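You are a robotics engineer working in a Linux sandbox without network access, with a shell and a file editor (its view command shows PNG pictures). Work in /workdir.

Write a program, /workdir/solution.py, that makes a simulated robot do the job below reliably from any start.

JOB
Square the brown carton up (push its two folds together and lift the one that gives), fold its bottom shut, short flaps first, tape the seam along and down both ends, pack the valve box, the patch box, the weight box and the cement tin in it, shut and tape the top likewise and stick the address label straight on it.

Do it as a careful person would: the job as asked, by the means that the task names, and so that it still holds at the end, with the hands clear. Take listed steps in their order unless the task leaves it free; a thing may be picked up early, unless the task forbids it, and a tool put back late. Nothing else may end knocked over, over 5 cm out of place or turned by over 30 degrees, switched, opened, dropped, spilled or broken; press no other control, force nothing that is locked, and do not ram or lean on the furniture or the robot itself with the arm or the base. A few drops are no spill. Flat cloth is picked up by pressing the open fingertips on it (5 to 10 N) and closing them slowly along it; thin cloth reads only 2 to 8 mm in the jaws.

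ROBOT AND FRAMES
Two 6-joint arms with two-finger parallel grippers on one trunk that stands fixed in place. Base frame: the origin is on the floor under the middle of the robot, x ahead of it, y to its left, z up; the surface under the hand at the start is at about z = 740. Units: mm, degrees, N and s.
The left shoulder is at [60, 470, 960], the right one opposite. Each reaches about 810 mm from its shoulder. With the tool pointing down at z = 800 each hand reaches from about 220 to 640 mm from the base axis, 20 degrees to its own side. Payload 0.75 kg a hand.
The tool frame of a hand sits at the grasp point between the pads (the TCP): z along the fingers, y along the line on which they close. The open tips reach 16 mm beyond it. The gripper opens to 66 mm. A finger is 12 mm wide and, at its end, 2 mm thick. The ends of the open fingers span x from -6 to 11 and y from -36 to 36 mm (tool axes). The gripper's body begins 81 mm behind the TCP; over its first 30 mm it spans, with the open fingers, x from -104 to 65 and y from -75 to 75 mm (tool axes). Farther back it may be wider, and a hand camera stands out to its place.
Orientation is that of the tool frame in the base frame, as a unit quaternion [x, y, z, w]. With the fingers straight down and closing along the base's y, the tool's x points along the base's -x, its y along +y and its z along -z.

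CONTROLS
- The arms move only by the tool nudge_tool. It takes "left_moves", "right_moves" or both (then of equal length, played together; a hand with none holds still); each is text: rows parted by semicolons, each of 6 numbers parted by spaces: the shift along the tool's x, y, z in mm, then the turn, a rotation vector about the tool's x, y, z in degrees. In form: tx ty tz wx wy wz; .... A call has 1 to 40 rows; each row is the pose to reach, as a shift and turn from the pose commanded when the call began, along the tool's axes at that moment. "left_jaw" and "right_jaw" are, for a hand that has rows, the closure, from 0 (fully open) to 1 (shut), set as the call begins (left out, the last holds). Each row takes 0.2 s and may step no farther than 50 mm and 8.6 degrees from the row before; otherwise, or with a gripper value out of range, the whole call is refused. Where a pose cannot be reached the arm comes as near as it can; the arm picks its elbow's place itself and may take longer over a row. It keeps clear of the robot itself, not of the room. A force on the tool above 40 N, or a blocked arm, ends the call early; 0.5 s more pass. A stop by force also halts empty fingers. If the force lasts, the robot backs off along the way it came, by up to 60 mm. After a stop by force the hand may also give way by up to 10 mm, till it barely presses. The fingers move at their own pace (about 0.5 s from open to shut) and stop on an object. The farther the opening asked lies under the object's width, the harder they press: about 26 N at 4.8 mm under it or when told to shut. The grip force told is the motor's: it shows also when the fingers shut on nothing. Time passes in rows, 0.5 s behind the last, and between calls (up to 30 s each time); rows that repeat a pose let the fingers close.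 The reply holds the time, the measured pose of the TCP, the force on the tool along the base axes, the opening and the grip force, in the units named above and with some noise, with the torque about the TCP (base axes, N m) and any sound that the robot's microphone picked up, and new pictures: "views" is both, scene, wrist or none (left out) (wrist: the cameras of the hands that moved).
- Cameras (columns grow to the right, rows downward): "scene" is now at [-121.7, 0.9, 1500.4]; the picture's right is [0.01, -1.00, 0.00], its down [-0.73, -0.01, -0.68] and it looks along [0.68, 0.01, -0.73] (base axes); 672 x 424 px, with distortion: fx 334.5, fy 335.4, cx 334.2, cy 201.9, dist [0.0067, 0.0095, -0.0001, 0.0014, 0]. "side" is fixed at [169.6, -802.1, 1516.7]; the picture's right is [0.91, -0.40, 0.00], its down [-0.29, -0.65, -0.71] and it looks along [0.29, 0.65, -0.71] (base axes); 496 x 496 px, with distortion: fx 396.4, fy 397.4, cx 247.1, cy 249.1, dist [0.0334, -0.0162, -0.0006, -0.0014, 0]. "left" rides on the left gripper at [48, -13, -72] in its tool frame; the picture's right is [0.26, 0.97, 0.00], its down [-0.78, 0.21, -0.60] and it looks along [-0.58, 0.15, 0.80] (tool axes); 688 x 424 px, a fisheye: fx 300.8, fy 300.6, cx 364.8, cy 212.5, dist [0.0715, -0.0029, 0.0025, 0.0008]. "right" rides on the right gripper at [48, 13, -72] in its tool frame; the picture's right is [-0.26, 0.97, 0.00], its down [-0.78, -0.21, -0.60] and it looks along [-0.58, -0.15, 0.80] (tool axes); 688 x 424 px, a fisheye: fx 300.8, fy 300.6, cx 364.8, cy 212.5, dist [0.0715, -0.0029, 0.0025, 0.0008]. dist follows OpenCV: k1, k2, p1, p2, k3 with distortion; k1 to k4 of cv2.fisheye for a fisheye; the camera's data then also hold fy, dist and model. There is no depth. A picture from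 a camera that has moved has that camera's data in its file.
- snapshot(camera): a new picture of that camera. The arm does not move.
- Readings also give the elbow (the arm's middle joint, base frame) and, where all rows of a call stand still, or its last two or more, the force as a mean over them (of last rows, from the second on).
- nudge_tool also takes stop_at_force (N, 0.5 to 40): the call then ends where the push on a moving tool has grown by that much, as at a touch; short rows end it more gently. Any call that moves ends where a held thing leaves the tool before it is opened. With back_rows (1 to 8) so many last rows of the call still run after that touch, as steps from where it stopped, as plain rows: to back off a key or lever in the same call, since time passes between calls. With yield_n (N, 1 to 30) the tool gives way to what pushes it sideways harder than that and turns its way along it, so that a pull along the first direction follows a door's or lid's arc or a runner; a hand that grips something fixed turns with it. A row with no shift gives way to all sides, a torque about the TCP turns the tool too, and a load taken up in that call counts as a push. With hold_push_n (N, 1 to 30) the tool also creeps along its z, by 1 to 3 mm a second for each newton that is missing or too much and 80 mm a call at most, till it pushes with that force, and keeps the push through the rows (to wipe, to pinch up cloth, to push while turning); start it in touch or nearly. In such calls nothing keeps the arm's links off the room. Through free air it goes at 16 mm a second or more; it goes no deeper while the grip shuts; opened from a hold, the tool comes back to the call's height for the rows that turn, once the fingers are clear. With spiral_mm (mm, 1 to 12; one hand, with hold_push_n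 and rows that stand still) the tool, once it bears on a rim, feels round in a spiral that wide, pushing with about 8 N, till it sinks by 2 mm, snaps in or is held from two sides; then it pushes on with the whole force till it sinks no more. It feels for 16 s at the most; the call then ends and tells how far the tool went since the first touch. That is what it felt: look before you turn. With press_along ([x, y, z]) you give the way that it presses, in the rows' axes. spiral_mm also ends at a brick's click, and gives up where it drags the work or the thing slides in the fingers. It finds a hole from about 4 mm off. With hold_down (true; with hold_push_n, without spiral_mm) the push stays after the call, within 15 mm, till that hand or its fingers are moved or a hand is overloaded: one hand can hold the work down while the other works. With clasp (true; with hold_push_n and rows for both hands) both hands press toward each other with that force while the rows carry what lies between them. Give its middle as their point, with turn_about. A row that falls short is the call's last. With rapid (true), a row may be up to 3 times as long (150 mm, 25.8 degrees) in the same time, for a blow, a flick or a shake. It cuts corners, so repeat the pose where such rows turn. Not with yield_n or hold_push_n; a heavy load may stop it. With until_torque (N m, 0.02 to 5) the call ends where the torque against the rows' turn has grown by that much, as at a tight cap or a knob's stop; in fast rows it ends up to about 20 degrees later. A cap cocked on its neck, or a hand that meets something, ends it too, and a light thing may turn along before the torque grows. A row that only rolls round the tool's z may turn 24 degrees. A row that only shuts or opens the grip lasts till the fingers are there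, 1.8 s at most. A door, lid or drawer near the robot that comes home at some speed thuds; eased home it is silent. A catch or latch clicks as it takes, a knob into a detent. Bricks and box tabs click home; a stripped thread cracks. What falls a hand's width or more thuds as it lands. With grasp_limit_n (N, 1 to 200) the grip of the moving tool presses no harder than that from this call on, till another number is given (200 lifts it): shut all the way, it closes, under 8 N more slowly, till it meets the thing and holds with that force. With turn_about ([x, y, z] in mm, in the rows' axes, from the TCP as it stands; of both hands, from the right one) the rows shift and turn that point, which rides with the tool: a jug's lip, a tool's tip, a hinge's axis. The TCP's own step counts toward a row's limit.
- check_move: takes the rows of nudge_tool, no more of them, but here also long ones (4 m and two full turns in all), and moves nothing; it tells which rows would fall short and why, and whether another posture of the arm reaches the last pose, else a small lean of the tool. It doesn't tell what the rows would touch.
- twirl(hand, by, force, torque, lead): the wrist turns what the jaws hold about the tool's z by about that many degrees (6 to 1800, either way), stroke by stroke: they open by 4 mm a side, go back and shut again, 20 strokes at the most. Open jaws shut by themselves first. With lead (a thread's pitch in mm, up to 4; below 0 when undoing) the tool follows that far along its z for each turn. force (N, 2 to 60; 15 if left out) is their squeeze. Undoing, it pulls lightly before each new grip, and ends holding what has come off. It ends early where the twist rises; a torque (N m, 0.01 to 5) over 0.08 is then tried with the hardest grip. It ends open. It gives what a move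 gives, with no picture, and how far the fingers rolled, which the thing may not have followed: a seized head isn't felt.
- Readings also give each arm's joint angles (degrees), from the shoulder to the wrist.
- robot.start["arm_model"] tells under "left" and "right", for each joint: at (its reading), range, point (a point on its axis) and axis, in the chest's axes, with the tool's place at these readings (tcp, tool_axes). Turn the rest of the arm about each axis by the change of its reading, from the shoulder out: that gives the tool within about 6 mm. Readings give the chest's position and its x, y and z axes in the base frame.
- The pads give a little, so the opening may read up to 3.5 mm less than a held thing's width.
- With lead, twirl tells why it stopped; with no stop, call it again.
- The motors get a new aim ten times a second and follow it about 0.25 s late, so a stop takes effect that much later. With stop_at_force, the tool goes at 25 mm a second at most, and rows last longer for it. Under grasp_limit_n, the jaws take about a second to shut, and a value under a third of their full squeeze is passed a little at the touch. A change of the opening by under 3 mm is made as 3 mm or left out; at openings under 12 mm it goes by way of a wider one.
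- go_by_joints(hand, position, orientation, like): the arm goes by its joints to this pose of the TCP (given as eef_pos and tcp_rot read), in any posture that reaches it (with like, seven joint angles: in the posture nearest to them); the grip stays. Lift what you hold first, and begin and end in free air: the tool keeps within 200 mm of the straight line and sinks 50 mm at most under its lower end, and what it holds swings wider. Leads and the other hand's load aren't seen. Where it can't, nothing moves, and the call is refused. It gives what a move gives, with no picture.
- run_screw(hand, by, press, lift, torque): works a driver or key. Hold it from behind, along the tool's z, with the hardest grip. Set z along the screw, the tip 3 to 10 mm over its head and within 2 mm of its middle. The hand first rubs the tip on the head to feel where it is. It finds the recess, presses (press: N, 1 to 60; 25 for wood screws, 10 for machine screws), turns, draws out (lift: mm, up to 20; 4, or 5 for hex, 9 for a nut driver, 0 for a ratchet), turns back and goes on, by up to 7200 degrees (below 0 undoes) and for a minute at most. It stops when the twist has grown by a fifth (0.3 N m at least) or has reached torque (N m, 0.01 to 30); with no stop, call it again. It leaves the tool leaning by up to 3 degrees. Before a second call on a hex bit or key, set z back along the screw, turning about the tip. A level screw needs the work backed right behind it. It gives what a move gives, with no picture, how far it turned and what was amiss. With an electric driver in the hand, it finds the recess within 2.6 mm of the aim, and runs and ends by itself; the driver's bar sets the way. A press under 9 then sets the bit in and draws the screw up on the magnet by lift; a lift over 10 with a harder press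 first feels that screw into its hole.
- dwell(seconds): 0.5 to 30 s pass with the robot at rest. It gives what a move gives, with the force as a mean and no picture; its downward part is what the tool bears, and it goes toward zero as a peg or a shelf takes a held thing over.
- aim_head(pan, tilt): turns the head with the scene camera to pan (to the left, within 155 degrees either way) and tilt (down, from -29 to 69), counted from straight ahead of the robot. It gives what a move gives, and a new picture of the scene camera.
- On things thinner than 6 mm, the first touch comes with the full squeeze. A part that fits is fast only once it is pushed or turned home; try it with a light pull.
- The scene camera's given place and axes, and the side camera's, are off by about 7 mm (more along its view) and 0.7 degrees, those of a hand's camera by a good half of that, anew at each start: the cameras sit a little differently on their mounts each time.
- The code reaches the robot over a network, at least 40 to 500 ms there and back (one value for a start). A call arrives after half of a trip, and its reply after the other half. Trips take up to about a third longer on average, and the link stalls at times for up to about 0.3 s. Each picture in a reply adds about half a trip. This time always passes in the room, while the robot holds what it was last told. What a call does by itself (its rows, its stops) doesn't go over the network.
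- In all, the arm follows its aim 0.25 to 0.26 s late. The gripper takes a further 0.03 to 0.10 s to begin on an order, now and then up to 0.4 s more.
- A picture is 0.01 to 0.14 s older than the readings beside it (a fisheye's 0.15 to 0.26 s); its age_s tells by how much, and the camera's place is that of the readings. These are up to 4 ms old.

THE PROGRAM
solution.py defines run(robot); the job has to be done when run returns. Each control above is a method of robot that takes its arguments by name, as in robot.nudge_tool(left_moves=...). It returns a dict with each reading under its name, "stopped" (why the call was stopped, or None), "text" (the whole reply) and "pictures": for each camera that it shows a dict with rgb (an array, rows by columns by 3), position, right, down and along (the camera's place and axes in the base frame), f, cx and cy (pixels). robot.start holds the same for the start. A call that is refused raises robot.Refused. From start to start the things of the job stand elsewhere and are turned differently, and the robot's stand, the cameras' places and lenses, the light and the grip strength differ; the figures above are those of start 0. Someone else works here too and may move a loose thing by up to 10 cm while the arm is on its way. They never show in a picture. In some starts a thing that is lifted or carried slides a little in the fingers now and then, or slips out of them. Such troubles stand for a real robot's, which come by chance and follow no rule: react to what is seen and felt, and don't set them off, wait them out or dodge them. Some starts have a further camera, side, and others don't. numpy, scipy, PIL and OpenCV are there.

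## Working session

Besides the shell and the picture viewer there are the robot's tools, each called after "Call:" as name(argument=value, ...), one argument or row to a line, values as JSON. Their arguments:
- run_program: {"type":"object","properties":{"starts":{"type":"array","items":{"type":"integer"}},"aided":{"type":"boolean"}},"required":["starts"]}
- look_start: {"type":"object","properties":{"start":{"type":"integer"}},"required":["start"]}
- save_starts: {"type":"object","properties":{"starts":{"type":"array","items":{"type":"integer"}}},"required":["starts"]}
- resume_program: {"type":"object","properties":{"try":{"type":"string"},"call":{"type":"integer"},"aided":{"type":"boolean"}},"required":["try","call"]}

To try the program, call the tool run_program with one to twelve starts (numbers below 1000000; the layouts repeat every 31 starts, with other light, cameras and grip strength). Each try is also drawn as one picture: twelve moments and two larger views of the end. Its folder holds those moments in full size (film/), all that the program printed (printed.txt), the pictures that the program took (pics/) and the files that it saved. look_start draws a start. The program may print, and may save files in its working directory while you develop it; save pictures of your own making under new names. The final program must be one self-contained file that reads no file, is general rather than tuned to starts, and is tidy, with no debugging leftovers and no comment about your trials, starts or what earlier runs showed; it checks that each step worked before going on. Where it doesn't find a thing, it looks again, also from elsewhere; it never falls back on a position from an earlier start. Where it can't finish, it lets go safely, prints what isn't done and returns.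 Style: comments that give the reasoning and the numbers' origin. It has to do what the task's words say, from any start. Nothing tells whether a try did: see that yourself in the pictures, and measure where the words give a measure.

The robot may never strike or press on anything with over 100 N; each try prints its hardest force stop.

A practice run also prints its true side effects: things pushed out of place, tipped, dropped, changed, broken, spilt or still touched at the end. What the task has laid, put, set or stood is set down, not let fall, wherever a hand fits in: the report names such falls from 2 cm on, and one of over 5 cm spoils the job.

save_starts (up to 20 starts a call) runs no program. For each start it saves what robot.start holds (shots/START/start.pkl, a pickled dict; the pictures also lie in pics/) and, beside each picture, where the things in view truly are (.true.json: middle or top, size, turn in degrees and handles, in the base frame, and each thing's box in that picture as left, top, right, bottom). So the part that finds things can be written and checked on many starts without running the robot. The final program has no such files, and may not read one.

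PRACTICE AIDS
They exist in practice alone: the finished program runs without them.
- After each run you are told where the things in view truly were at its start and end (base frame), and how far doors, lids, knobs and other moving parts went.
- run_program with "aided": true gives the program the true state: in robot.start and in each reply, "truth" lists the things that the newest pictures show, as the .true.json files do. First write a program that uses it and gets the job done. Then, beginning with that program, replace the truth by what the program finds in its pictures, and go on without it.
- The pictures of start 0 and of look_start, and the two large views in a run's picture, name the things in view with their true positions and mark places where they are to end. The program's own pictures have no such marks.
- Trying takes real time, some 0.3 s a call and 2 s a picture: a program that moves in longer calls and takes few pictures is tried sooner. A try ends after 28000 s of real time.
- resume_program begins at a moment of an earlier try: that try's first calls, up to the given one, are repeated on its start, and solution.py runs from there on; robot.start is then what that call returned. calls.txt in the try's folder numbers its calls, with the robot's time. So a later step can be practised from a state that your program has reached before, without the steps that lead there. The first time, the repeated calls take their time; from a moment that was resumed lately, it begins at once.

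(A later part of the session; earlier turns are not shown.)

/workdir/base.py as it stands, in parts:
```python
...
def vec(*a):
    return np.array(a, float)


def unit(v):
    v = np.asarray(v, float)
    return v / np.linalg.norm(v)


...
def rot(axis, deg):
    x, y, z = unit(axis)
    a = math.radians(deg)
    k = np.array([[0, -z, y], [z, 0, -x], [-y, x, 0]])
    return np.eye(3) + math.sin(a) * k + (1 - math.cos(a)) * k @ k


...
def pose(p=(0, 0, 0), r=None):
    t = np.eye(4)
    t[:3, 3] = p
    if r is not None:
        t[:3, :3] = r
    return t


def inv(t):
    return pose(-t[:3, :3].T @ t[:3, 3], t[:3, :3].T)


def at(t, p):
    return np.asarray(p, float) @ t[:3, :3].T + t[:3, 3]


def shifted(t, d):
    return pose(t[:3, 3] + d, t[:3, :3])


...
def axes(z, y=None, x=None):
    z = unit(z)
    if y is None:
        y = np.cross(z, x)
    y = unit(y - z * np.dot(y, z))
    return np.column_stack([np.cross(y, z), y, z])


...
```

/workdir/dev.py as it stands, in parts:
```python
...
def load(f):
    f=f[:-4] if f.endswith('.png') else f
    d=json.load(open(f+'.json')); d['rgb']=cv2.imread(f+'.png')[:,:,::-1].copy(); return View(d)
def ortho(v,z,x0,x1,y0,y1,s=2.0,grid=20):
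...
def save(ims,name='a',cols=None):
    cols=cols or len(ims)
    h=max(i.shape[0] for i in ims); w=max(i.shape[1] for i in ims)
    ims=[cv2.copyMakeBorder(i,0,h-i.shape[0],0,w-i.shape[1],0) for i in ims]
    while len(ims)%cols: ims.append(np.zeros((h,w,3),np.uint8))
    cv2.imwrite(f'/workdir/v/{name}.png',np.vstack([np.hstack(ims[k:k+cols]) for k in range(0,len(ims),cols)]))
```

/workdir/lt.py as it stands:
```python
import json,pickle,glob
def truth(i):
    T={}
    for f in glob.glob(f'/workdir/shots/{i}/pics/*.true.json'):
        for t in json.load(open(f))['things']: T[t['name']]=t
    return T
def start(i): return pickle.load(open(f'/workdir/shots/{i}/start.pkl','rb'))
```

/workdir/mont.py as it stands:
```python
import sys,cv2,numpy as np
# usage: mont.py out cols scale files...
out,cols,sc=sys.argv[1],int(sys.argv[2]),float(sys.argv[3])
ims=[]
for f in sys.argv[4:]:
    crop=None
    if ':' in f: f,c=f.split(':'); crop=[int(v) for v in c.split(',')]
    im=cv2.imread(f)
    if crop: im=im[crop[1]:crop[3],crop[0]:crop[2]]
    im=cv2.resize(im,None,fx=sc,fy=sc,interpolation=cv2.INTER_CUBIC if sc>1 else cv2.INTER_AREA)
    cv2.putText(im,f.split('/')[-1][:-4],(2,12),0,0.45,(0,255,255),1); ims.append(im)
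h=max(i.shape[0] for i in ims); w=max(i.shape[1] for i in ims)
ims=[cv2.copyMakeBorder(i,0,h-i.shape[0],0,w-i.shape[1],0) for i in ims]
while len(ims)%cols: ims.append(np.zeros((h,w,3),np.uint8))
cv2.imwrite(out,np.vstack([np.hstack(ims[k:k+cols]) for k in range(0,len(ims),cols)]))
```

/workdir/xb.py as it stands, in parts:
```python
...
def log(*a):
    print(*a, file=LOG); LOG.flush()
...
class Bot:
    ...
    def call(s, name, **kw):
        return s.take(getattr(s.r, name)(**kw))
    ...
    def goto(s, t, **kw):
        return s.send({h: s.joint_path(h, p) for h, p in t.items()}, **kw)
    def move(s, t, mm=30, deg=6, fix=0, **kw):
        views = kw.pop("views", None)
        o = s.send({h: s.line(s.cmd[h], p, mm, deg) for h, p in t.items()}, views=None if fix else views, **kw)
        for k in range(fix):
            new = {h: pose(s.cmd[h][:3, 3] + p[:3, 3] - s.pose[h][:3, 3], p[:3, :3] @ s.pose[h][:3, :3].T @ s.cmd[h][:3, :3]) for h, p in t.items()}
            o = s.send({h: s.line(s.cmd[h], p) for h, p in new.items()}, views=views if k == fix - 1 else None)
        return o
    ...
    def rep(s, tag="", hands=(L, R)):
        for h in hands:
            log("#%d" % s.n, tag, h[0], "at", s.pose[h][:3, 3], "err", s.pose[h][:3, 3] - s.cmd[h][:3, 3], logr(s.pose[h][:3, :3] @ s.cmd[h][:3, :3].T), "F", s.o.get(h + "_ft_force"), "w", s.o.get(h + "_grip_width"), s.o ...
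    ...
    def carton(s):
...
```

```bash
cd /workdir; D=$(ls -d runs/* | tail -1); echo $D; cat $D/log.txt; ls $D $D/pics/*.png | tr '\n' ' ' | sed "s#$D/pics/##g"
```

```text
runs/004_start0
#4 above r at [ 415.2 -644.1  807.7] err [7.5 4.9 3.8] [ 0.7 -1.  -0. ] F [2.7, -0.7, 4.8] w 46.0 0.0
#6 at r at [ 418.  -643.4  770.2] err [6.3 2.1 5. ] [ 0.7 -1.1  0.2] F [3.2, -1.9, 4.3] w 46.0 0.1
#7 shut r at [ 417.1 -643.9  769.8] err [5.4 1.6 4.6] [ 0.6 -0.9  0.2] F [-4.9, 3.7, 3.5] w 21.8 25.5
    red tape gun {'centre': [463.0, -623.0, 769.0], 'yaw': 5.0, 'tilt': 0, 'foot_top_z': [740.0, 798.0], 'handles': [[372.0, -649.0, 769.0]]}
#8 lift r at [ 407.1 -639.2  788.7] err [ -4.6   6.3 -16.5] [2.  1.7 0.2] F [1.7, 0.4, -12.0] w 21.8 25.8
    red tape gun {'centre': [454.0, -619.0, 783.0], 'yaw': 5.0, 'tilt': 5, 'foot_top_z': [739.0, 827.0], 'handles': [[362.0, -644.0, 792.0]]}
#9 lift r at [ 408.9 -640.7  908.5] err [ -2.8   4.8 -16.7] [2.2 2.  0.3] F [0.2, 1.0, -12.1] w 21.8 25.1
    red tape gun {'centre': [448.0, -621.0, 870.0], 'yaw': 6.0, 'tilt': 43, 'foot_top_z': [744.0, 997.0], 'handles': [[381.0, -645.0, 933.0]]}
  #11 ['taken']
    red tape gun {'centre': [450.0, -622.0, 874.0], 'yaw': 6.0, 'tilt': 42, 'foot_top_z': [748.0, 1000.0], 'handles': [[382.0, -646.0, 937.0]]}
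#12 show l at [422.5   1.  974.7] err [-2.5  1.1  6.3] [-0.3 -0.3 -0.4] F [-8.8, 8.2, 2.5] w 66.0 0.0
#12 show r at [ 401.3 -234.1  901.7] err [ 1.3 -4.1  1.7] [-0.3 -0.2 -0.9] F [-10.2, -9.3, -1.8] w 21.8 25.7
    red tape gun {'centre': [393.0, -188.0, 864.0], 'yaw': 77.0, 'tilt': 41, 'foot_top_z': [740.0, 988.0], 'handles': [[394.0, -260.0, 926.0]]}
#13 show l at [422.8  26.1 928.3] err [-1.7  0.1  7.7] [ 0.2 -0.   0.1] F [-9.1, 6.4, 4.0] w 66.0 0.0
#13 show r at [ 401.4 -233.9  901.7] err [ 1.4 -3.9  1.7] [-0.3 -0.2 -0.7] F [-8.5, -7.5, -2.3] w 21.8 26.1
    red tape gun {'centre': [393.0, -187.0, 864.0], 'yaw': 77.0, 'tilt': 41, 'foot_top_z': [740.0, 988.0], 'handles': [[395.0, -260.0, 926.0]]}
#15 rolled l at [401.   86.6 994.2] err [ 1.6 -1.4 -6. ] [ 0.1  1.  -0.2] F [5.9, -3.8, -5.6] w 66.0 0.0
#15 rolled r at [ 401.1 -231.9  951.8] err [ 1.1 -1.9  1.8] [-1.   0.2 -0. ] F [1.9, 2.0, 2.4] w 21.8 26.2
    red tape gun {'centre': [433.0, -185.0, 933.0], 'yaw': 48.0, 'tilt': 76, 'foot_top_z': [865.0, 1001.0], 'handles': [[374.0, -257.0, 950.0]]}
000_left.png 000_right.png 000_scene.png 000_side.png 001_scene.png 004_right.png 007_right.png 008_right.png 009_right.png 009_scene.png 010_right.png 010_scene.png 013_right.png 014_left.png 014_right.png 014_scene.png 015_left.png 017_right.png 017_scene.png  runs/004_start0: calls.txt cmd001.pkl cmd002.pkl cmd003.pkl cmd004.pkl cmd005.pkl cmd006.pkl cmd007.pkl cmd008.pkl cmd009.pkl cmd010.pkl cmd011.pkl cmd012.pkl cmd013.pkl cmd014.pkl cmd015.pkl film film.png log.txt pics printed.txt solution.py 
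```

```bash
cd /workdir; P=runs/004_start0/pics; python3 mont.py v/a.png 3 0.9 $P/004_right.png $P/008_right.png $P/010_right.png $P/014_left.png $P/015_left.png $P/017_scene.png; python3 mont.py v/b.png 2 0.8 runs/004_start0/film/05* runs/004_start0/film/11*
```

```text
(no output)
```

View /workdir/v/a.png

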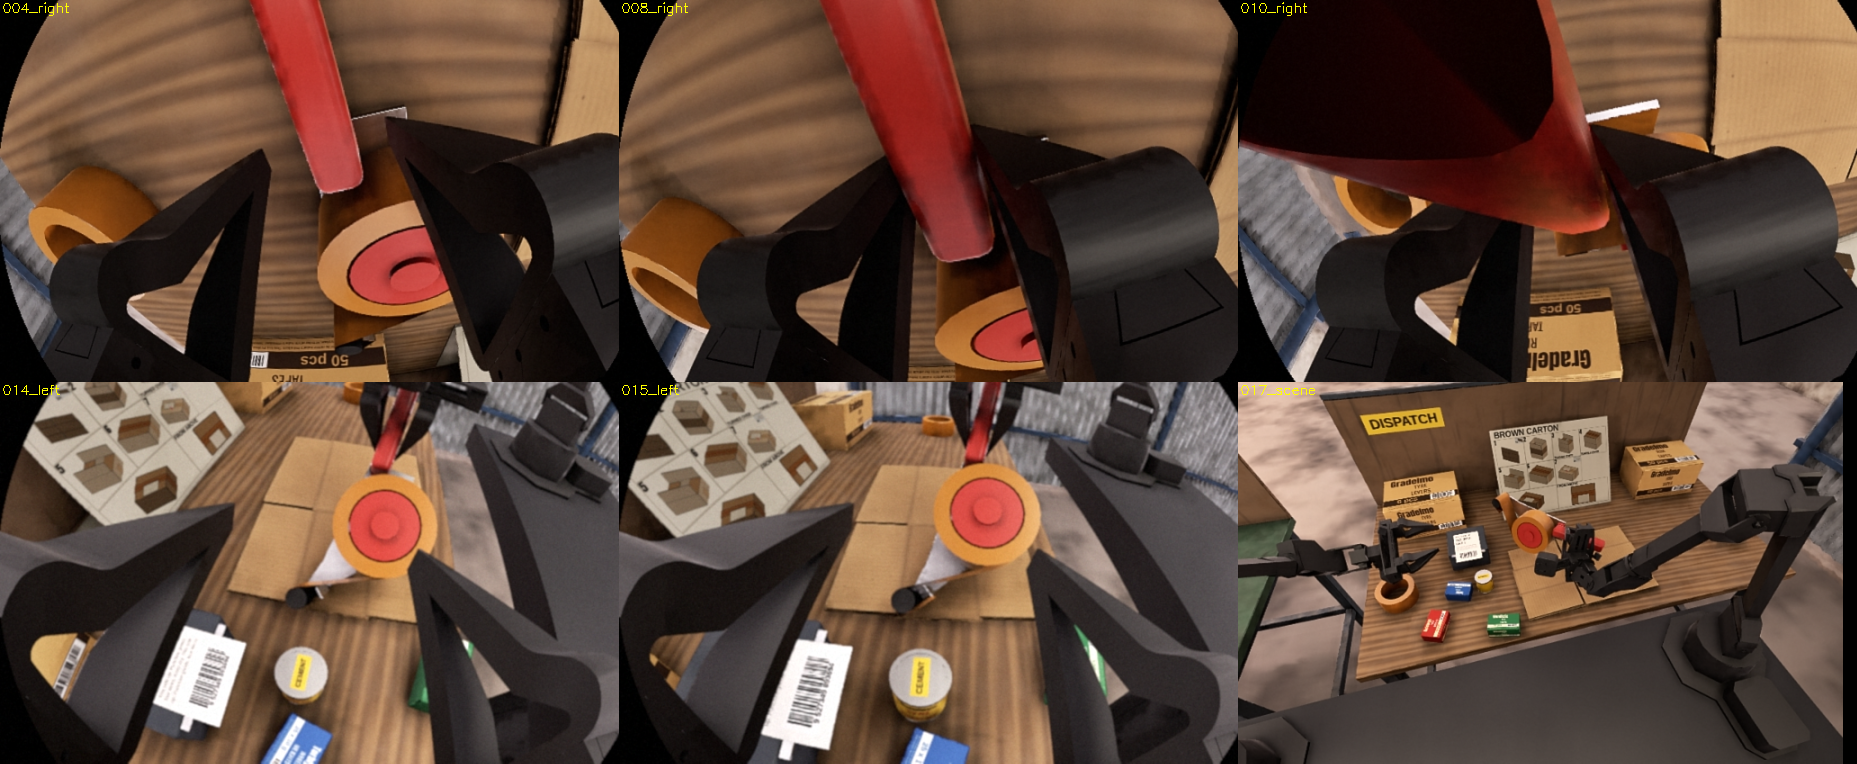

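View /workdir/v/b.png

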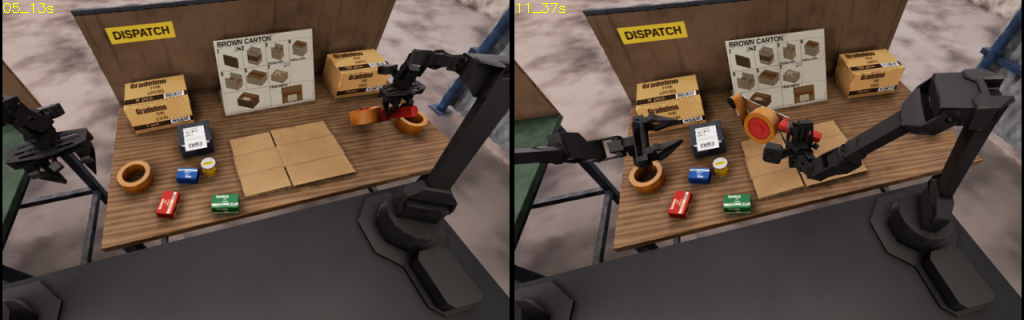

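```bash
cd /workdir; P=runs/004_start0/pics; python3 mont.py v/a.png 2 4.5 $P/014_left.png:300,90,500,270 $P/015_left.png:290,90,490,270
```

```text
(no output)
```

View /workdir/v/a.png

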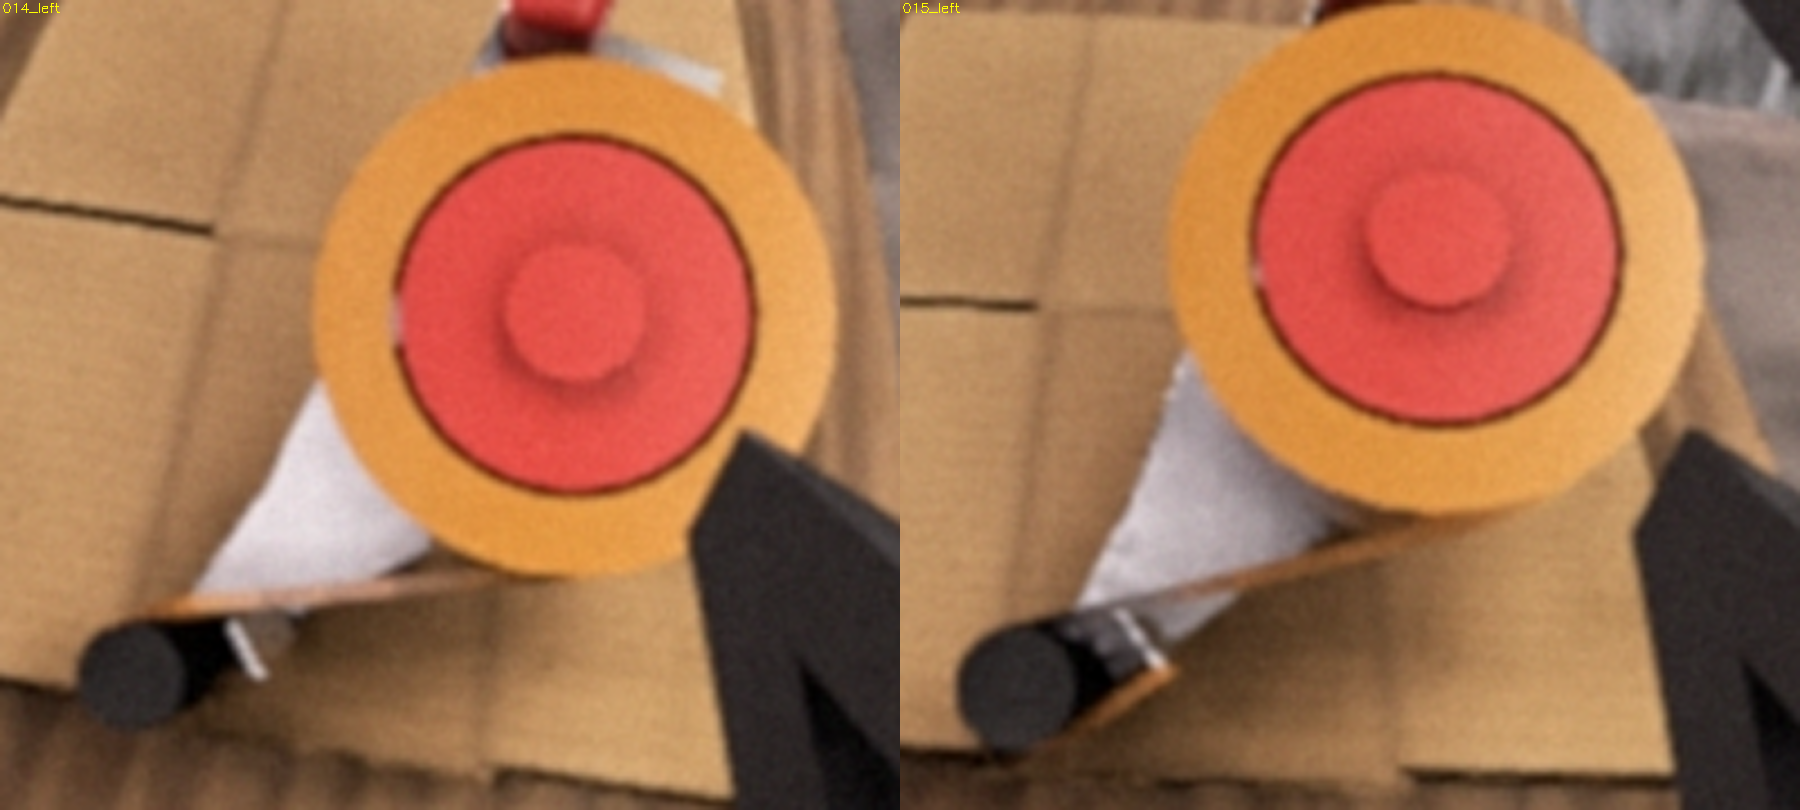

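```bash
cd /workdir; python3 - <<'E'
exec(open('/workdir/dev.py').read())
Rg=rot(Z,77)@rot(Y,41); G=pose((393,-187,864),Rg)
print(at(inv(G),(395,-260,926)))
out=[]
for f in ['014_left','015_left']:
    v=load('runs/004_start0/pics/'+f); v.pose=inv(G)@v.pose; print(v.eye)
    out.append(ortho(v,24,-40,180,-80,90,4,10))
save(out)
E
```

```text
[-94.  -18.4   0.4]
[ 61.1  30.9 292.8]
[129.3  28.8 275.5]
```

View /workdir/v/a.png

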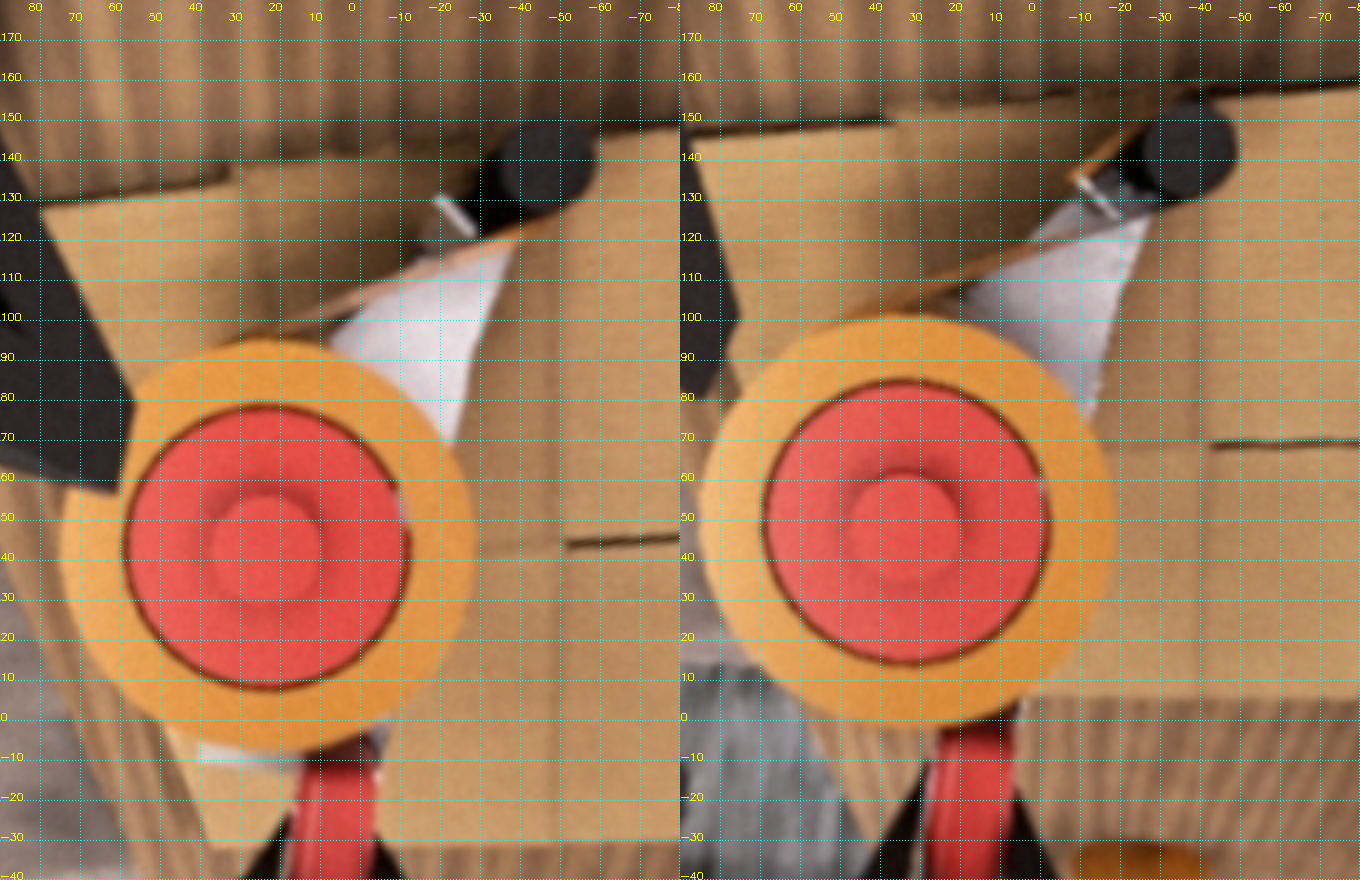

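```bash
cd /workdir; cat > exp2.py <<'E'
def tipat(p, z, x):
    r = axes(z, x=np.array(x, float))
    return pose(np.array(p, float) - 16 * r[:, 2], r)
def lean(deg, d):
    return -Z * math.cos(math.radians(deg)) + unit(d) * math.sin(math.radians(deg))
def run(robot):
    b = Bot(robot)
    b.call("aim_head", pan=-15, tilt=52)
    yl, yr = -45, -455
    tl = tipat((440, yl + 18, 744), lean(20, -Y), Y)
    tr = tipat((440, yr - 18, 744), lean(10, Y), -Y)
    b.goto({L: shifted(tl, 120 * Z), R: shifted(tr, 120 * Z)})
    b.move({L: shifted(tl, 20 * Z), R: shifted(tr, 20 * Z)}, fix=1)
    b.move({L: tl, R: tr}, mm=8, fix=1, views="both"); b.rep(); b.carton()
    for k in range(6):
        b.move({R: shifted(b.cmd[R], 7 * Y)}, mm=3, views="scene"); b.rep("push"); b.carton()
    b.call("snapshot", camera="right"); b.call("snapshot", camera="left"); b.call("snapshot", camera="side")
E
cat base.py cam.py xb.py exp2.py > solution.py
cat > last.sh <<'E'
#!/bin/bash
cd /workdir; D=$(ls -d runs/* | tail -1); ln -sfn $D cur; echo $D $(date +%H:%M); cat $D/log.txt 2>/dev/null | cut -c1-${1:-260}; tail -5 $D/printed.txt | cut -c1-300; ls $D/pics/ | grep png | sed 's/.png//' | tr '\n' ' ' | tail -c ${2:-500}
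E
chmod +x last.sh
```

```text
(no output)
```

Call:
run_program(
  starts=[15],
  aided=true,
)

```text
start 15: the program ran to its end; ended at 16 s after 15 calls; force stops 0; side effects: depot carton back is still touched; depot carton left is still touched; picture: runs/005_start15/film.png
truly, at the start (base frame, mm): brown carton middle [440.0, -165.0, 742.0], turned -90.0 degrees; valve box middle [332.0, 98.0, 761.0], turned 149.0 degrees; brown carton inside top [395.0, -165.0, 828.0], turned -90.0 degrees; patch box middle [349.0, 224.0, 756.0], turned -69.0 degrees; weight box middle [436.0, 134.0, 757.0], turned 83.0 degrees; cement tin middle [445.0, 50.0, 766.0], turned -90.0 degrees; address label middle [555.0, 80.0, 815.0], turned -90.0 degrees; brown carton left bottom flap middle [350.0, -130.0, 749.0], turned to 0.0 degrees (shut 90.0, open 0.0); brown carton front bottom flap middle [346.0, -165.0, 742.0], turned to 0.0 degrees (shut 90.0, open 0.0); brown carton left wall middle [440.0, -130.0, 749.0], turned to 2.0 degrees (shut 90.0, open 0.0); brown carton back bottom flap middle [346.0, -335.0, 752.0], turned to 0.0 degrees (shut 90.0, open 0.0); spare tape roll middle [470.0, 300.0, 764.0], turned -90.0 degrees; brown carton left top flap middle [530.0, -130.0, 749.0], turned to 0.0 degrees (shut 90.0, open 0.0); brown carton front top flap middle [534.0, -165.0, 742.0], turned to 0.0 degrees (shut 90.0, open 0.0); label feeder middle [581.0, 80.0, 777.0], turned -90.0 degrees; brown carton back wall middle [440.0, -335.0, 752.0], turned to 178.0 degrees (shut 90.0, open 0.0)
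truly, at the end (base frame, mm): brown carton middle [437.0, -154.0, 742.0], turned -89.0 degrees; valve box middle [332.0, 98.0, 761.0], turned 149.0 degrees; brown carton inside top [393.0, -154.0, 829.0], turned -89.0 degrees; patch box middle [349.0, 224.0, 756.0], turned -69.0 degrees; weight box middle [436.0, 134.0, 757.0], turned 83.0 degrees; cement tin middle [445.0, 50.0, 766.0], turned -90.0 degrees; address label middle [555.0, 80.0, 815.0], turned -90.0 degrees; brown carton right wall middle [440.0, -359.0, 745.0], turned to 2.0 degrees (shut 90.0, open 0.0); brown carton left wall middle [437.0, -119.0, 749.0], turned to 2.0 degrees (shut 90.0, open 0.0); red tape gun middle [463.0, -573.0, 769.0], turned 5.0 degrees; brown carton back wall middle [440.0, -324.0, 752.0], turned to 178.0 degrees (shut 90.0, open 0.0); brown carton left top flap middle [527.0, -117.0, 749.0], turned to 0.0 degrees (shut 90.0, open 0.0); brown carton right top flap middle [530.0, -357.0, 745.0], turned to -0.0 degrees (shut 90.0, open 0.0); brown carton right bottom flap middle [351.0, -360.0, 745.0], turned to -0.0 degrees (shut 90.0, open 0.0); brown carton left bottom flap middle [347.0, -120.0, 749.0], turned to 0.0 degrees (shut 90.0, open 0.0); brown carton back top flap middle [534.0, -322.0, 752.0], turned to 0.0 degrees (shut 90.0, open 0.0)
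truly, parts that move: brown carton left bottom flap turns from 90 (shut) to 0 (open) degrees: 0 at the start, 0 to 0 on the way, 0 at the end; brown carton front bottom flap turns from 90 (shut) to 0 (open) degrees: 0 at the start, 0 to 0 on the way, 0 at the end; brown carton left wall turns from 90 (shut) to 0 (open) degrees: 2 at the start, 2 to 2 on the way, 2 at the end; brown carton back bottom flap turns from 90 (shut) to 0 (open) degrees: 0 at the start, 0 to 0 on the way, 0 at the end; brown carton left top flap turns from 90 (shut) to 0 (open) degrees: 0 at the start, 0 to 0 on the way, 0 at the end; brown carton front top flap turns from 90 (shut) to 0 (open) degrees: 0 at the start, 0 to 0 on the way, 0 at the end; brown carton back wall turns from 90 (shut) to 0 (open) degrees: 178 at the start, 178 to 178 on the way, 178 at the end; brown carton right wall turns from 90 (shut) to 0 (open) degrees: 2 at the start, 2 to 2 on the way, 2 at the end
```

```bash
/workdir/last.sh
```

```text
runs/005_start15 17:48
#6  l at [441.  -23.3 764.1] err [ 0.7 -2.1 10.1] [-0.1 -0.4 -0.3] F [2.2, -1.4, 7.5] w 65.9 0.2
#6  r at [ 440.4 -474.1  759.5] err [1.  5.  3.7] [ 1.2 -0.7  0.2] F [-0.5, -0.7, 5.7] w 65.9 0.1
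    #6 carton C[440, -165, 742] y-90 t0 Kw=178[440, -335, 752] fbf=0 lbf=0 ltf=0 lw=2[440, -130, 749] rbf=0 rtf=0 rw=2[440, -370, 745]
#7 push l at [441.2 -23.3 764. ] err [ 0.9 -2.1 10. ] [-0.2 -0.3 -0.2] F [1.5, 0.0, 9.7] w 65.9 0.1
#7 push r at [ 440.1 -468.7  758.5] err [0.7 3.4 2.7] [ 1.1 -0.5  0. ] F [-3.1, -1.5, 4.9] w 65.9 0.0
    #7 carton C[440, -165, 742] y-90 t0 Ktf=0 Kw=178[440, -335, 752] lbf=0 ltf=0 lw=2[440, -130, 749] rbf=0 rtf=0 rw=2[440, -370, 745]
#8 push l at [441.2 -23.3 764. ] err [ 0.9 -2.1 10. ] [-0.3 -0.3 -0.3] F [1.5, -0.2, 9.9] w 65.9 0.1
#8 push r at [ 440.4 -463.   758.2] err [1.  2.1 2.4] [ 1.1 -0.5  0. ] F [-1.0, -1.0, 5.2] w 65.9 0.1
    #8 carton C[440, -165, 742] y-90 t0 Ktf=0 Kw=178[440, -335, 752] lbf=0 ltf=0 lw=2[440, -130, 749] rbf=0 rtf=0 rw=2[440, -370, 745]
#9 push l at [441.2 -23.2 763.9] err [ 0.9 -2.   9.9] [-0.2 -0.2 -0.2] F [0.7, 0.2, 9.5] w 65.9 0.1
#9 push r at [ 441.2 -455.9  758.1] err [1.8 2.2 2.3] [ 1.  -0.6  0. ] F [-1.4, -1.7, 4.5] w 65.9 0.0
    #9 carton C[437, -158, 742] y-89 t0 Ktf=0 Kw=178[439, -328, 752] lbf=0 ltf=0 lw=2[437, -123, 749] rbf=0 rtf=0 rw=2[440, -364, 745]
#10 push l at [441.3 -23.2 763.9] err [ 1.  -2.   9.9] [-0.2 -0.2 -0.2] F [0.4, 0.3, 10.4] w 65.9 0.1
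#10 push r at [ 441.8 -452.   757.8] err [ 2.4 -0.9  2. ] [ 0.9 -0.6 -0.6] F [2.6, -3.9, 4.7] w 65.9 0.0
    #10 carton C[436, -155, 742] y-89 t0 Ktf=0 Kw=178[439, -325, 752] lbf=0 ltf=0 lw=2[436, -120, 749] rbf=0 rtf=0 rw=2[440, -360, 745]
#11 push l at [441.4 -23.1 763.9] err [ 1.1 -1.9  9.9] [-0.3 -0.3 -0. ] F [0.1, 1.6, 9.4] w 65.9 0.0
#11 push r at [ 442.1 -451.2  757.8] err [ 2.7 -7.1  2. ] [ 0.7 -0.6 -1.1] F [2.2, -10.5, 5.5] w 65.8 0.0
    #11 carton C[436, -155, 742] y-89 t0 Ktf=0 Kw=178[440, -325, 752] lbf=0 ltf=0 lw=2[436, -120, 749] rbf=0 rtf=0 rw=2[440, -360, 745]
#12 push l at [442.5 -22.7 764.2] err [ 2.2 -1.5 10.2] [-0.3 -0.2  0.5] F [-0.2, 2.2, 9.9] w 65.9 0.1
#12 push r at [ 442.1 -449.9  757.9] err [  2.7 -12.8   2.1] [ 0.4 -0.5 -1.3] F [0.4, -15.9, 7.4] w 65.8 0.0
    #12 carton C[437, -154, 742] y-89 t0 Ktf=0 Kw=178[440, -324, 752] lbf=0 ltf=0 lw=2[437, -119, 749] rbf=0 rtf=0 rw=2[440, -359, 745]
  #13 ['taken']
  #14 ['taken']
  #15 ['taken']
000_left 000_right 000_scene 000_side 001_scene 007_left 007_right 007_scene 008_scene 009_scene 010_scene 011_scene 012_scene 013_scene 014_right 015_left 016_side 
```

```bash
cd /workdir; cat > mk.py <<'E'
# usage: mk.py exp.py [run call]  -> builds solution.py for an experiment, with the commanded poses at that call
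import sys,pickle,glob
src=''.join(open(f).read() for f in ['base.py','cam.py','xb.py'])
if len(sys.argv)>2:
    d=glob.glob(f'runs/{int(sys.argv[2]):03d}_*')[0]; n=int(sys.argv[3])
    c=pickle.load(open(f'{d}/cmd{n:03d}.pkl','rb'))
    src+='\nRES=dict(cmd={%s},n=%d)\n'%(','.join('%r:np.array(%r)'%(h,t.tolist()) for h,t in c.items()),n)
    print(d,n)
else: src+='\nRES={}\n'
open('solution.py','w').write(src+open(sys.argv[1]).read())
E
cat >> xb.py <<'E'
def tipat(p, z, x):
    r = axes(z, x=np.array(x, float))
    return pose(np.array(p, float) - 16 * r[:, 2], r)
def lean(deg, d):
    return -Z * math.cos(math.radians(deg)) + unit(d) * math.sin(math.radians(deg))
E
cat > exp3.py <<'E'
def run(robot):
    b = Bot(robot, **RES)
    c0 = b.cmd[R].copy()
    for a in (3, 6, 10, 15, 22, 30, 40):
        d = 170 * vec(0, 1 - math.cos(math.radians(a)), math.sin(math.radians(a)))
        b.move({R: shifted(c0, d)}, mm=4, views="scene"); b.rep("lift%d" % a, [R]); b.carton()
    b.call("snapshot", camera="right"); b.call("snapshot", camera="left"); b.call("snapshot", camera="side")
E
python3 mk.py exp3.py 5 11; P=cur/pics; python3 mont.py v/a.png 2 1.0 $P/014_right.png $P/015_left.png
```

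```text
runs/005_start15 11
```

Call:
resume_program(
  try="005_start15",
  call=11,
  aided=true,
)

```text
start 15: the program ran to its end; ended at 26 s after 10 calls; force stops 0; side effects: depot carton right is still touched; depot carton left is still touched; picture: runs/006_start15/film.png
truly, at the start (base frame, mm): brown carton middle [440.0, -165.0, 742.0], turned -90.0 degrees; valve box middle [332.0, 98.0, 761.0], turned 149.0 degrees; brown carton inside top [395.0, -165.0, 828.0], turned -90.0 degrees; patch box middle [349.0, 224.0, 756.0], turned -69.0 degrees; weight box middle [436.0, 134.0, 757.0], turned 83.0 degrees; cement tin middle [445.0, 50.0, 766.0], turned -90.0 degrees; address label middle [555.0, 80.0, 815.0], turned -90.0 degrees; brown carton left bottom flap middle [350.0, -130.0, 749.0], turned to 0.0 degrees (shut 90.0, open 0.0); brown carton front bottom flap middle [346.0, -165.0, 742.0], turned to 0.0 degrees (shut 90.0, open 0.0); brown carton left wall middle [440.0, -130.0, 749.0], turned to 2.0 degrees (shut 90.0, open 0.0); brown carton back bottom flap middle [346.0, -335.0, 752.0], turned to 0.0 degrees (shut 90.0, open 0.0); spare tape roll middle [470.0, 300.0, 764.0], turned -90.0 degrees; brown carton left top flap middle [530.0, -130.0, 749.0], turned to 0.0 degrees (shut 90.0, open 0.0); brown carton front top flap middle [534.0, -165.0, 742.0], turned to 0.0 degrees (shut 90.0, open 0.0); label feeder middle [581.0, 80.0, 777.0], turned -90.0 degrees; brown carton back wall middle [440.0, -335.0, 752.0], turned to 178.0 degrees (shut 90.0, open 0.0)
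truly, at the end (base frame, mm): brown carton middle [441.0, -144.0, 770.0], turned -90.0 degrees; valve box middle [332.0, 98.0, 761.0], turned 149.0 degrees; brown carton inside top [396.0, -124.0, 854.0], turned -90.0 degrees; patch box middle [349.0, 224.0, 756.0], turned -69.0 degrees; weight box middle [436.0, 134.0, 757.0], turned 83.0 degrees; cement tin middle [445.0, 50.0, 766.0], turned -90.0 degrees; address label middle [555.0, 80.0, 815.0], turned -90.0 degrees; brown carton left wall middle [441.0, -109.0, 768.0], turned to 2.0 degrees (shut 90.0, open 0.0); brown carton right wall middle [440.0, -343.0, 822.0], turned to 2.0 degrees (shut 90.0, open 0.0); brown carton left top flap middle [531.0, -109.0, 768.0], turned to 0.0 degrees (shut 90.0, open 0.0); brown carton back wall middle [440.0, -307.0, 820.0], turned to 178.0 degrees (shut 90.0, open 0.0); brown carton left bottom flap middle [351.0, -108.0, 768.0], turned to 0.0 degrees (shut 90.0, open 0.0); brown carton right top flap middle [530.0, -343.0, 822.0], turned to -0.0 degrees (shut 90.0, open 0.0); brown carton right bottom flap middle [350.0, -342.0, 822.0], turned to -0.0 degrees (shut 90.0, open 0.0); brown carton front top flap middle [534.0, -145.0, 770.0], turned to 0.0 degrees (shut 90.0, open 0.0); brown carton front bottom flap middle [347.0, -144.0, 770.0], turned to -0.0 degrees (shut 90.0, open 0.0)
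truly, parts that move: brown carton left bottom flap turns from 90 (shut) to 0 (open) degrees: 0 at the start, 0 to 0 on the way, 0 at the end; brown carton front bottom flap turns from 90 (shut) to 0 (open) degrees: 0 at the start, 0 to 0 on the way, -0 at the end; brown carton left wall turns from 90 (shut) to 0 (open) degrees: 2 at the start, 2 to 2 on the way, 2 at the end; brown carton back bottom flap turns from 90 (shut) to 0 (open) degrees: 0 at the start, 0 to 0 on the way, 0 at the end; brown carton left top flap turns from 90 (shut) to 0 (open) degrees: 0 at the start, 0 to 0 on the way, 0 at the end; brown carton front top flap turns from 90 (shut) to 0 (open) degrees: 0 at the start, 0 to 0 on the way, 0 at the end; brown carton back wall turns from 90 (shut) to 0 (open) degrees: 178 at the start, 178 to 178 on the way, 178 at the end; brown carton right wall turns from 90 (shut) to 0 (open) degrees: 2 at the start, 2 to 2 on the way, 2 at the end
```

```bash
/workdir/last.sh
```

```text
runs/006_start15 17:50
#12 lift3 r at [ 439.6 -450.6  758.5] err [ 0.2 -6.8 -6.2] [ 0.7  0.2 -1.7] F [3.4, -9.6, -4.7] w 65.9 0.0
    #12 carton C[436, -154, 742] y-89 t0 Ktf=0 Kw=178[438, -324, 752] lbf=0 ltf=0 lw=2[436, -119, 749] rbf=0 rtf=0 rw=2[438, -359, 745]
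#13 lift6 r at [ 437.2 -450.1  763.4] err [ -2.2  -7.  -10.2] [ 0.6  0.8 -1.8] F [10.8, -9.1, -9.4] w 65.9 0.1
    #13 carton C[435, -154, 743] y-90 t1 Ktf=0 Kw=178[436, -323, 755] lbf=0 ltf=0 lw=2[435, -118, 749] rbf=0 rtf=0 rw=2[437, -359, 748]
#14 lift10 r at [ 436.7 -449.1  775.4] err [-2.7 -7.6 -9.9] [ 0.6  0.8 -2. ] F [9.3, -9.9, -9.1] w 65.9 0.1
    #14 carton C[435, -153, 747] y-90 t2 Kw=178[436, -323, 763] ftf=0 lbf=0 ltf=0 lw=2[435, -118, 752] rbf=0 rtf=0 rw=2[436, -358, 758]
#15 lift15 r at [ 435.7 -447.6  789.2] err [ -3.7  -9.3 -10.6] [ 0.4  1.1 -2.4] F [7.2, -11.0, -8.8] w 65.9 0.0
    #15 carton C[435, -153, 751] y-90 t4 Kw=178[435, -322, 773] ftf=0 lbf=0 ltf=0 lw=2[435, -117, 755] rbf=0 rtf=0 rw=2[435, -357, 769]
#16 lift22 r at [ 434.6 -444.8  808.6] err [ -4.8 -13.1 -10.9] [ 0.2  1.3 -2.6] F [-1.0, -13.6, -8.1] w 65.9 0.0
    #16 carton C[435, -152, 756] y-90 t7 Kw=178[435, -319, 787] ftf=0 lbf=0 ltf=0 lw=2[435, -116, 759] rbf=0 rtf=0 rw=2[435, -355, 784]
#17 lift30 r at [ 436.9 -439.9  830.9] err [ -2.5 -18.6  -9.9] [-0.2  1.2 -2.6] F [-1.7, -16.4, -7.0] w 65.9 0.1
    #17 carton C[436, -150, 763] y-90 t10 Kw=178[437, -316, 802] ftf=0 lbf=0 ltf=0 lw=2[436, -115, 763] rbf=0 rtf=0 rw=2[437, -352, 802]
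#18 lift40 r at [ 439.5 -429.9  856. ] err [  0.1 -25.6  -9.1] [-0.9  0.8 -3. ] F [0.3, -21.3, -5.5] w 65.9 0.0
    #18 carton C[440, -144, 770] y-90 t14 Kw=178[440, -307, 820] fbf=0 ftf=0 lbf=0 ltf=0 lw=2[441, -109, 768] rbf=0 rtf=0 rw=2[439, -343, 822]
  #19 ['taken']
  #20 ['taken']
  #21 ['taken']
014_scene 015_scene 016_scene 017_scene 018_scene 019_scene 020_scene 021_scene 022_right 023_left 024_side 
```

View /workdir/v/a.png

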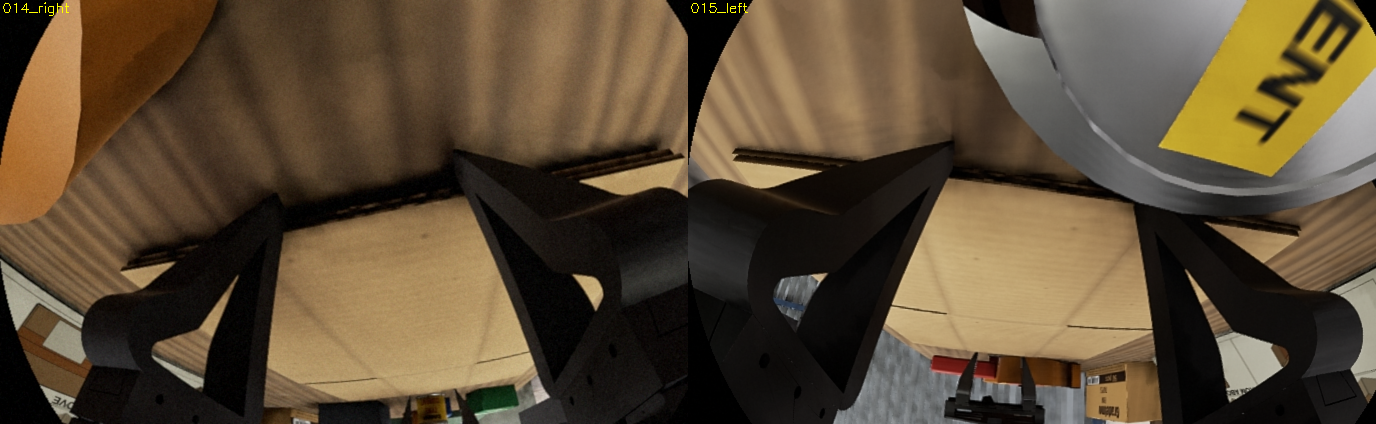

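```bash
cd /workdir; cat > exp3.py <<'E'
def run(robot):
    b = Bot(robot, **RES)
    b.move({R: shifted(b.cmd[R], 15 * Z)}, mm=4, views="scene"); b.rep("lift"); b.carton()
    for k in range(5):
        b.move({R: shifted(b.cmd[R], 4 * Y), L: shifted(b.cmd[L], -2 * Y)}, mm=2, views="scene"); b.rep("push"); b.carton()
        if b.o["stopped"]: break
    b.call("snapshot", camera="side")
E
python3 mk.py exp3.py 5 12
```

```text
runs/005_start15 12
```

Call:
resume_program(
  try="005_start15",
  call=12,
  aided=true,
)

```text
start 15: the program ran to its end; ended at 21 s after 5 calls; force stops 1, the hardest at 40 N; side effects: depot carton right is still touched; depot carton left is still touched; picture: runs/007_start15/film.png
truly, at the start (base frame, mm): brown carton middle [440.0, -165.0, 742.0], turned -90.0 degrees; valve box middle [332.0, 98.0, 761.0], turned 149.0 degrees; brown carton inside top [395.0, -165.0, 828.0], turned -90.0 degrees; patch box middle [349.0, 224.0, 756.0], turned -69.0 degrees; weight box middle [436.0, 134.0, 757.0], turned 83.0 degrees; cement tin middle [445.0, 50.0, 766.0], turned -90.0 degrees; address label middle [555.0, 80.0, 815.0], turned -90.0 degrees; brown carton left bottom flap middle [350.0, -130.0, 749.0], turned to 0.0 degrees (shut 90.0, open 0.0); brown carton front bottom flap middle [346.0, -165.0, 742.0], turned to 0.0 degrees (shut 90.0, open 0.0); brown carton left wall middle [440.0, -130.0, 749.0], turned to 2.0 degrees (shut 90.0, open 0.0); brown carton back bottom flap middle [346.0, -335.0, 752.0], turned to 0.0 degrees (shut 90.0, open 0.0); spare tape roll middle [470.0, 300.0, 764.0], turned -90.0 degrees; brown carton left top flap middle [530.0, -130.0, 749.0], turned to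 0.0 degrees (shut 90.0, open 0.0); brown carton front top flap middle [534.0, -165.0, 742.0], turned to 0.0 degrees (shut 90.0, open 0.0); label feeder middle [581.0, 80.0, 777.0], turned -90.0 degrees; brown carton back wall middle [440.0, -335.0, 752.0], turned to 178.0 degrees (shut 90.0, open 0.0)
truly, at the end (base frame, mm): brown carton middle [440.0, -150.0, 742.0], turned -91.0 degrees; valve box middle [332.0, 98.0, 761.0], turned 149.0 degrees; brown carton inside top [395.0, -149.0, 828.0], turned -91.0 degrees; patch box middle [349.0, 224.0, 756.0], turned -69.0 degrees; weight box middle [436.0, 134.0, 757.0], turned 83.0 degrees; cement tin middle [445.0, 50.0, 766.0], turned -90.0 degrees; address label middle [555.0, 80.0, 815.0], turned -90.0 degrees; brown carton right wall middle [438.0, -355.0, 745.0], turned to 2.0 degrees (shut 90.0, open 0.0); brown carton left wall middle [440.0, -114.0, 749.0], turned to 2.0 degrees (shut 90.0, open 0.0); brown carton back wall middle [438.0, -319.0, 752.0], turned to 178.0 degrees (shut 90.0, open 0.0); brown carton left top flap middle [530.0, -115.0, 749.0], turned to 0.0 degrees (shut 90.0, open 0.0); brown carton right top flap middle [528.0, -355.0, 745.0], turned to -0.0 degrees (shut 90.0, open 0.0); brown carton right bottom flap middle [348.0, -354.0, 745.0], turned to -0.0 degrees (shut 90.0, open 0.0); brown carton left bottom flap middle [350.0, -113.0, 749.0], turned to 0.0 degrees (shut 90.0, open 0.0); red tape gun middle [463.0, -573.0, 769.0], turned 5.0 degrees; brown carton back top flap middle [532.0, -320.0, 752.0], turned to 0.0 degrees (shut 90.0, open 0.0)
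truly, parts that move: brown carton left bottom flap turns from 90 (shut) to 0 (open) degrees: 0 at the start, 0 to 0 on the way, 0 at the end; brown carton front bottom flap turns from 90 (shut) to 0 (open) degrees: 0 at the start, 0 to 0 on the way, 0 at the end; brown carton left wall turns from 90 (shut) to 0 (open) degrees: 2 at the start, 2 to 2.1 on the way, 2 at the end; brown carton back bottom flap turns from 90 (shut) to 0 (open) degrees: 0 at the start, 0 to 0 on the way, 0 at the end; brown carton left top flap turns from 90 (shut) to 0 (open) degrees: 0 at the start, 0 to 0 on the way, 0 at the end; brown carton front top flap turns from 90 (shut) to 0 (open) degrees: 0 at the start, 0 to 0.1 on the way, 0.1 at the end; brown carton back wall turns from 90 (shut) to 0 (open) degrees: 178 at the start, 178 to 178 on the way, 178 at the end; brown carton right wall turns from 90 (shut) to 0 (open) degrees: 2 at the start, 2 to 2 on the way, 2 at the end
```

```bash
/workdir/last.sh
```

```text
runs/007_start15 17:52
#13 lift l at [443.5 -21.7 764. ] err [ 3.2 -0.5 10. ] [-0.2  0.1  1.2] F [-1.3, 3.6, 10.4] w 65.9 0.0
#13 lift r at [ 437.6 -448.4  760.4] err [ -1.8 -11.3 -10.4] [ 0.4  0.9 -2.5] F [10.3, -12.7, -9.2] w 65.9 0.0
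    #13 carton C[437, -152, 742] y-90 t0 Ktf=0 Kw=178[437, -322, 753] lbf=0 ltf=0 lw=2[437, -117, 749] rbf=0 rtf=0 rw=2[437, -357, 746]
#14 push l at [445.6 -20.3 763.8] err [5.3 2.9 9.8] [ 0.1 -0.1  1.3] F [-18.2, 26.3, 11.5] w 65.9 0.0
#14 push r at [ 436.5 -446.   760.7] err [ -2.9 -12.9 -10.1] [ 0.4  1.3 -2.9] F [9.3, -15.7, -9.4] w 65.9 0.1
    #14 carton C[438, -150, 742] y-90 t0 Kw=178[437, -320, 753] ftf=0 lbf=0 ltf=0 lw=2[438, -115, 749] rbf=0 rtf=0 rw=2[437, -355, 746]
#15 push l at [446.9 -19.9 764.1] err [ 6.6  5.3 10.1] [ 0.3 -0.   1.2] F [-21.3, 30.3, 12.8] w 65.9 0.1
#15 push r at [ 436.4 -445.4  761.1] err [ -3.  -16.3  -9.7] [ 0.2  1.3 -3.4] F [2.6, -17.8, -7.9] w 65.9 0.0
    #15 carton C[439, -150, 742] y-91 t0 Kw=178[437, -320, 753] ftf=0 lbf=0 ltf=0 lw=2[439, -115, 749] rbf=0 rtf=0 rw=2[437, -355, 746]
  #16 ['stops so far: 1, the hardest at 40 N', 'stopped in row 2 (left hand): the force on the tool passed its limit at 40 N (the readings are from after the stop); the commanded pose is now the measured one']
STOP stopped in row 2 (left hand): the force on the tool passed its limit at 40 N (the readings are from after the stop); the commanded pose is now the measured one
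#16 push l at [448.  -19.7 763.9] err [0. 0. 0.] [0. 0. 0.] F [13.5, -12.6, 2.5] w 65.8 0.0
#16 push r at [ 436.7 -445.1  761.2] err [0. 0. 0.] [0. 0. 0.] F [-1.5, 0.2, 1.4] w 65.9 0.0
    #16 carton C[440, -150, 742] y-91 t0 Ktf=0 Kw=178[438, -319, 752] lbf=0 ltf=0 lw=2[440, -114, 749] rbf=0 rtf=0 rw=2[438, -355, 745]
  #17 ['taken']
016_scene 017_scene 018_scene 019_scene 020_scene 021_side 
```

```bash
cd /workdir; python3 - <<'E'
import cv2,numpy as np
def g(f,c,s):
    im=cv2.imread(f)[c[1]:c[3],c[0]:c[2]]; im=((im/255.)**0.55*255).astype(np.uint8); return cv2.resize(im,None,fx=s,fy=s,interpolation=cv2.INTER_CUBIC)
a=g('runs/005_start15/pics/014_right.png',(100,120,688,290),2.5); b=g('runs/005_start15/pics/015_left.png',(30,120,618,260),2.5)
c=g('runs/006_start15/pics/022_right.png',(100,100,688,290),2.5)
cv2.imwrite('v/a.png',np.vstack([a,b,c]))
E
```

```text
(no output)
```

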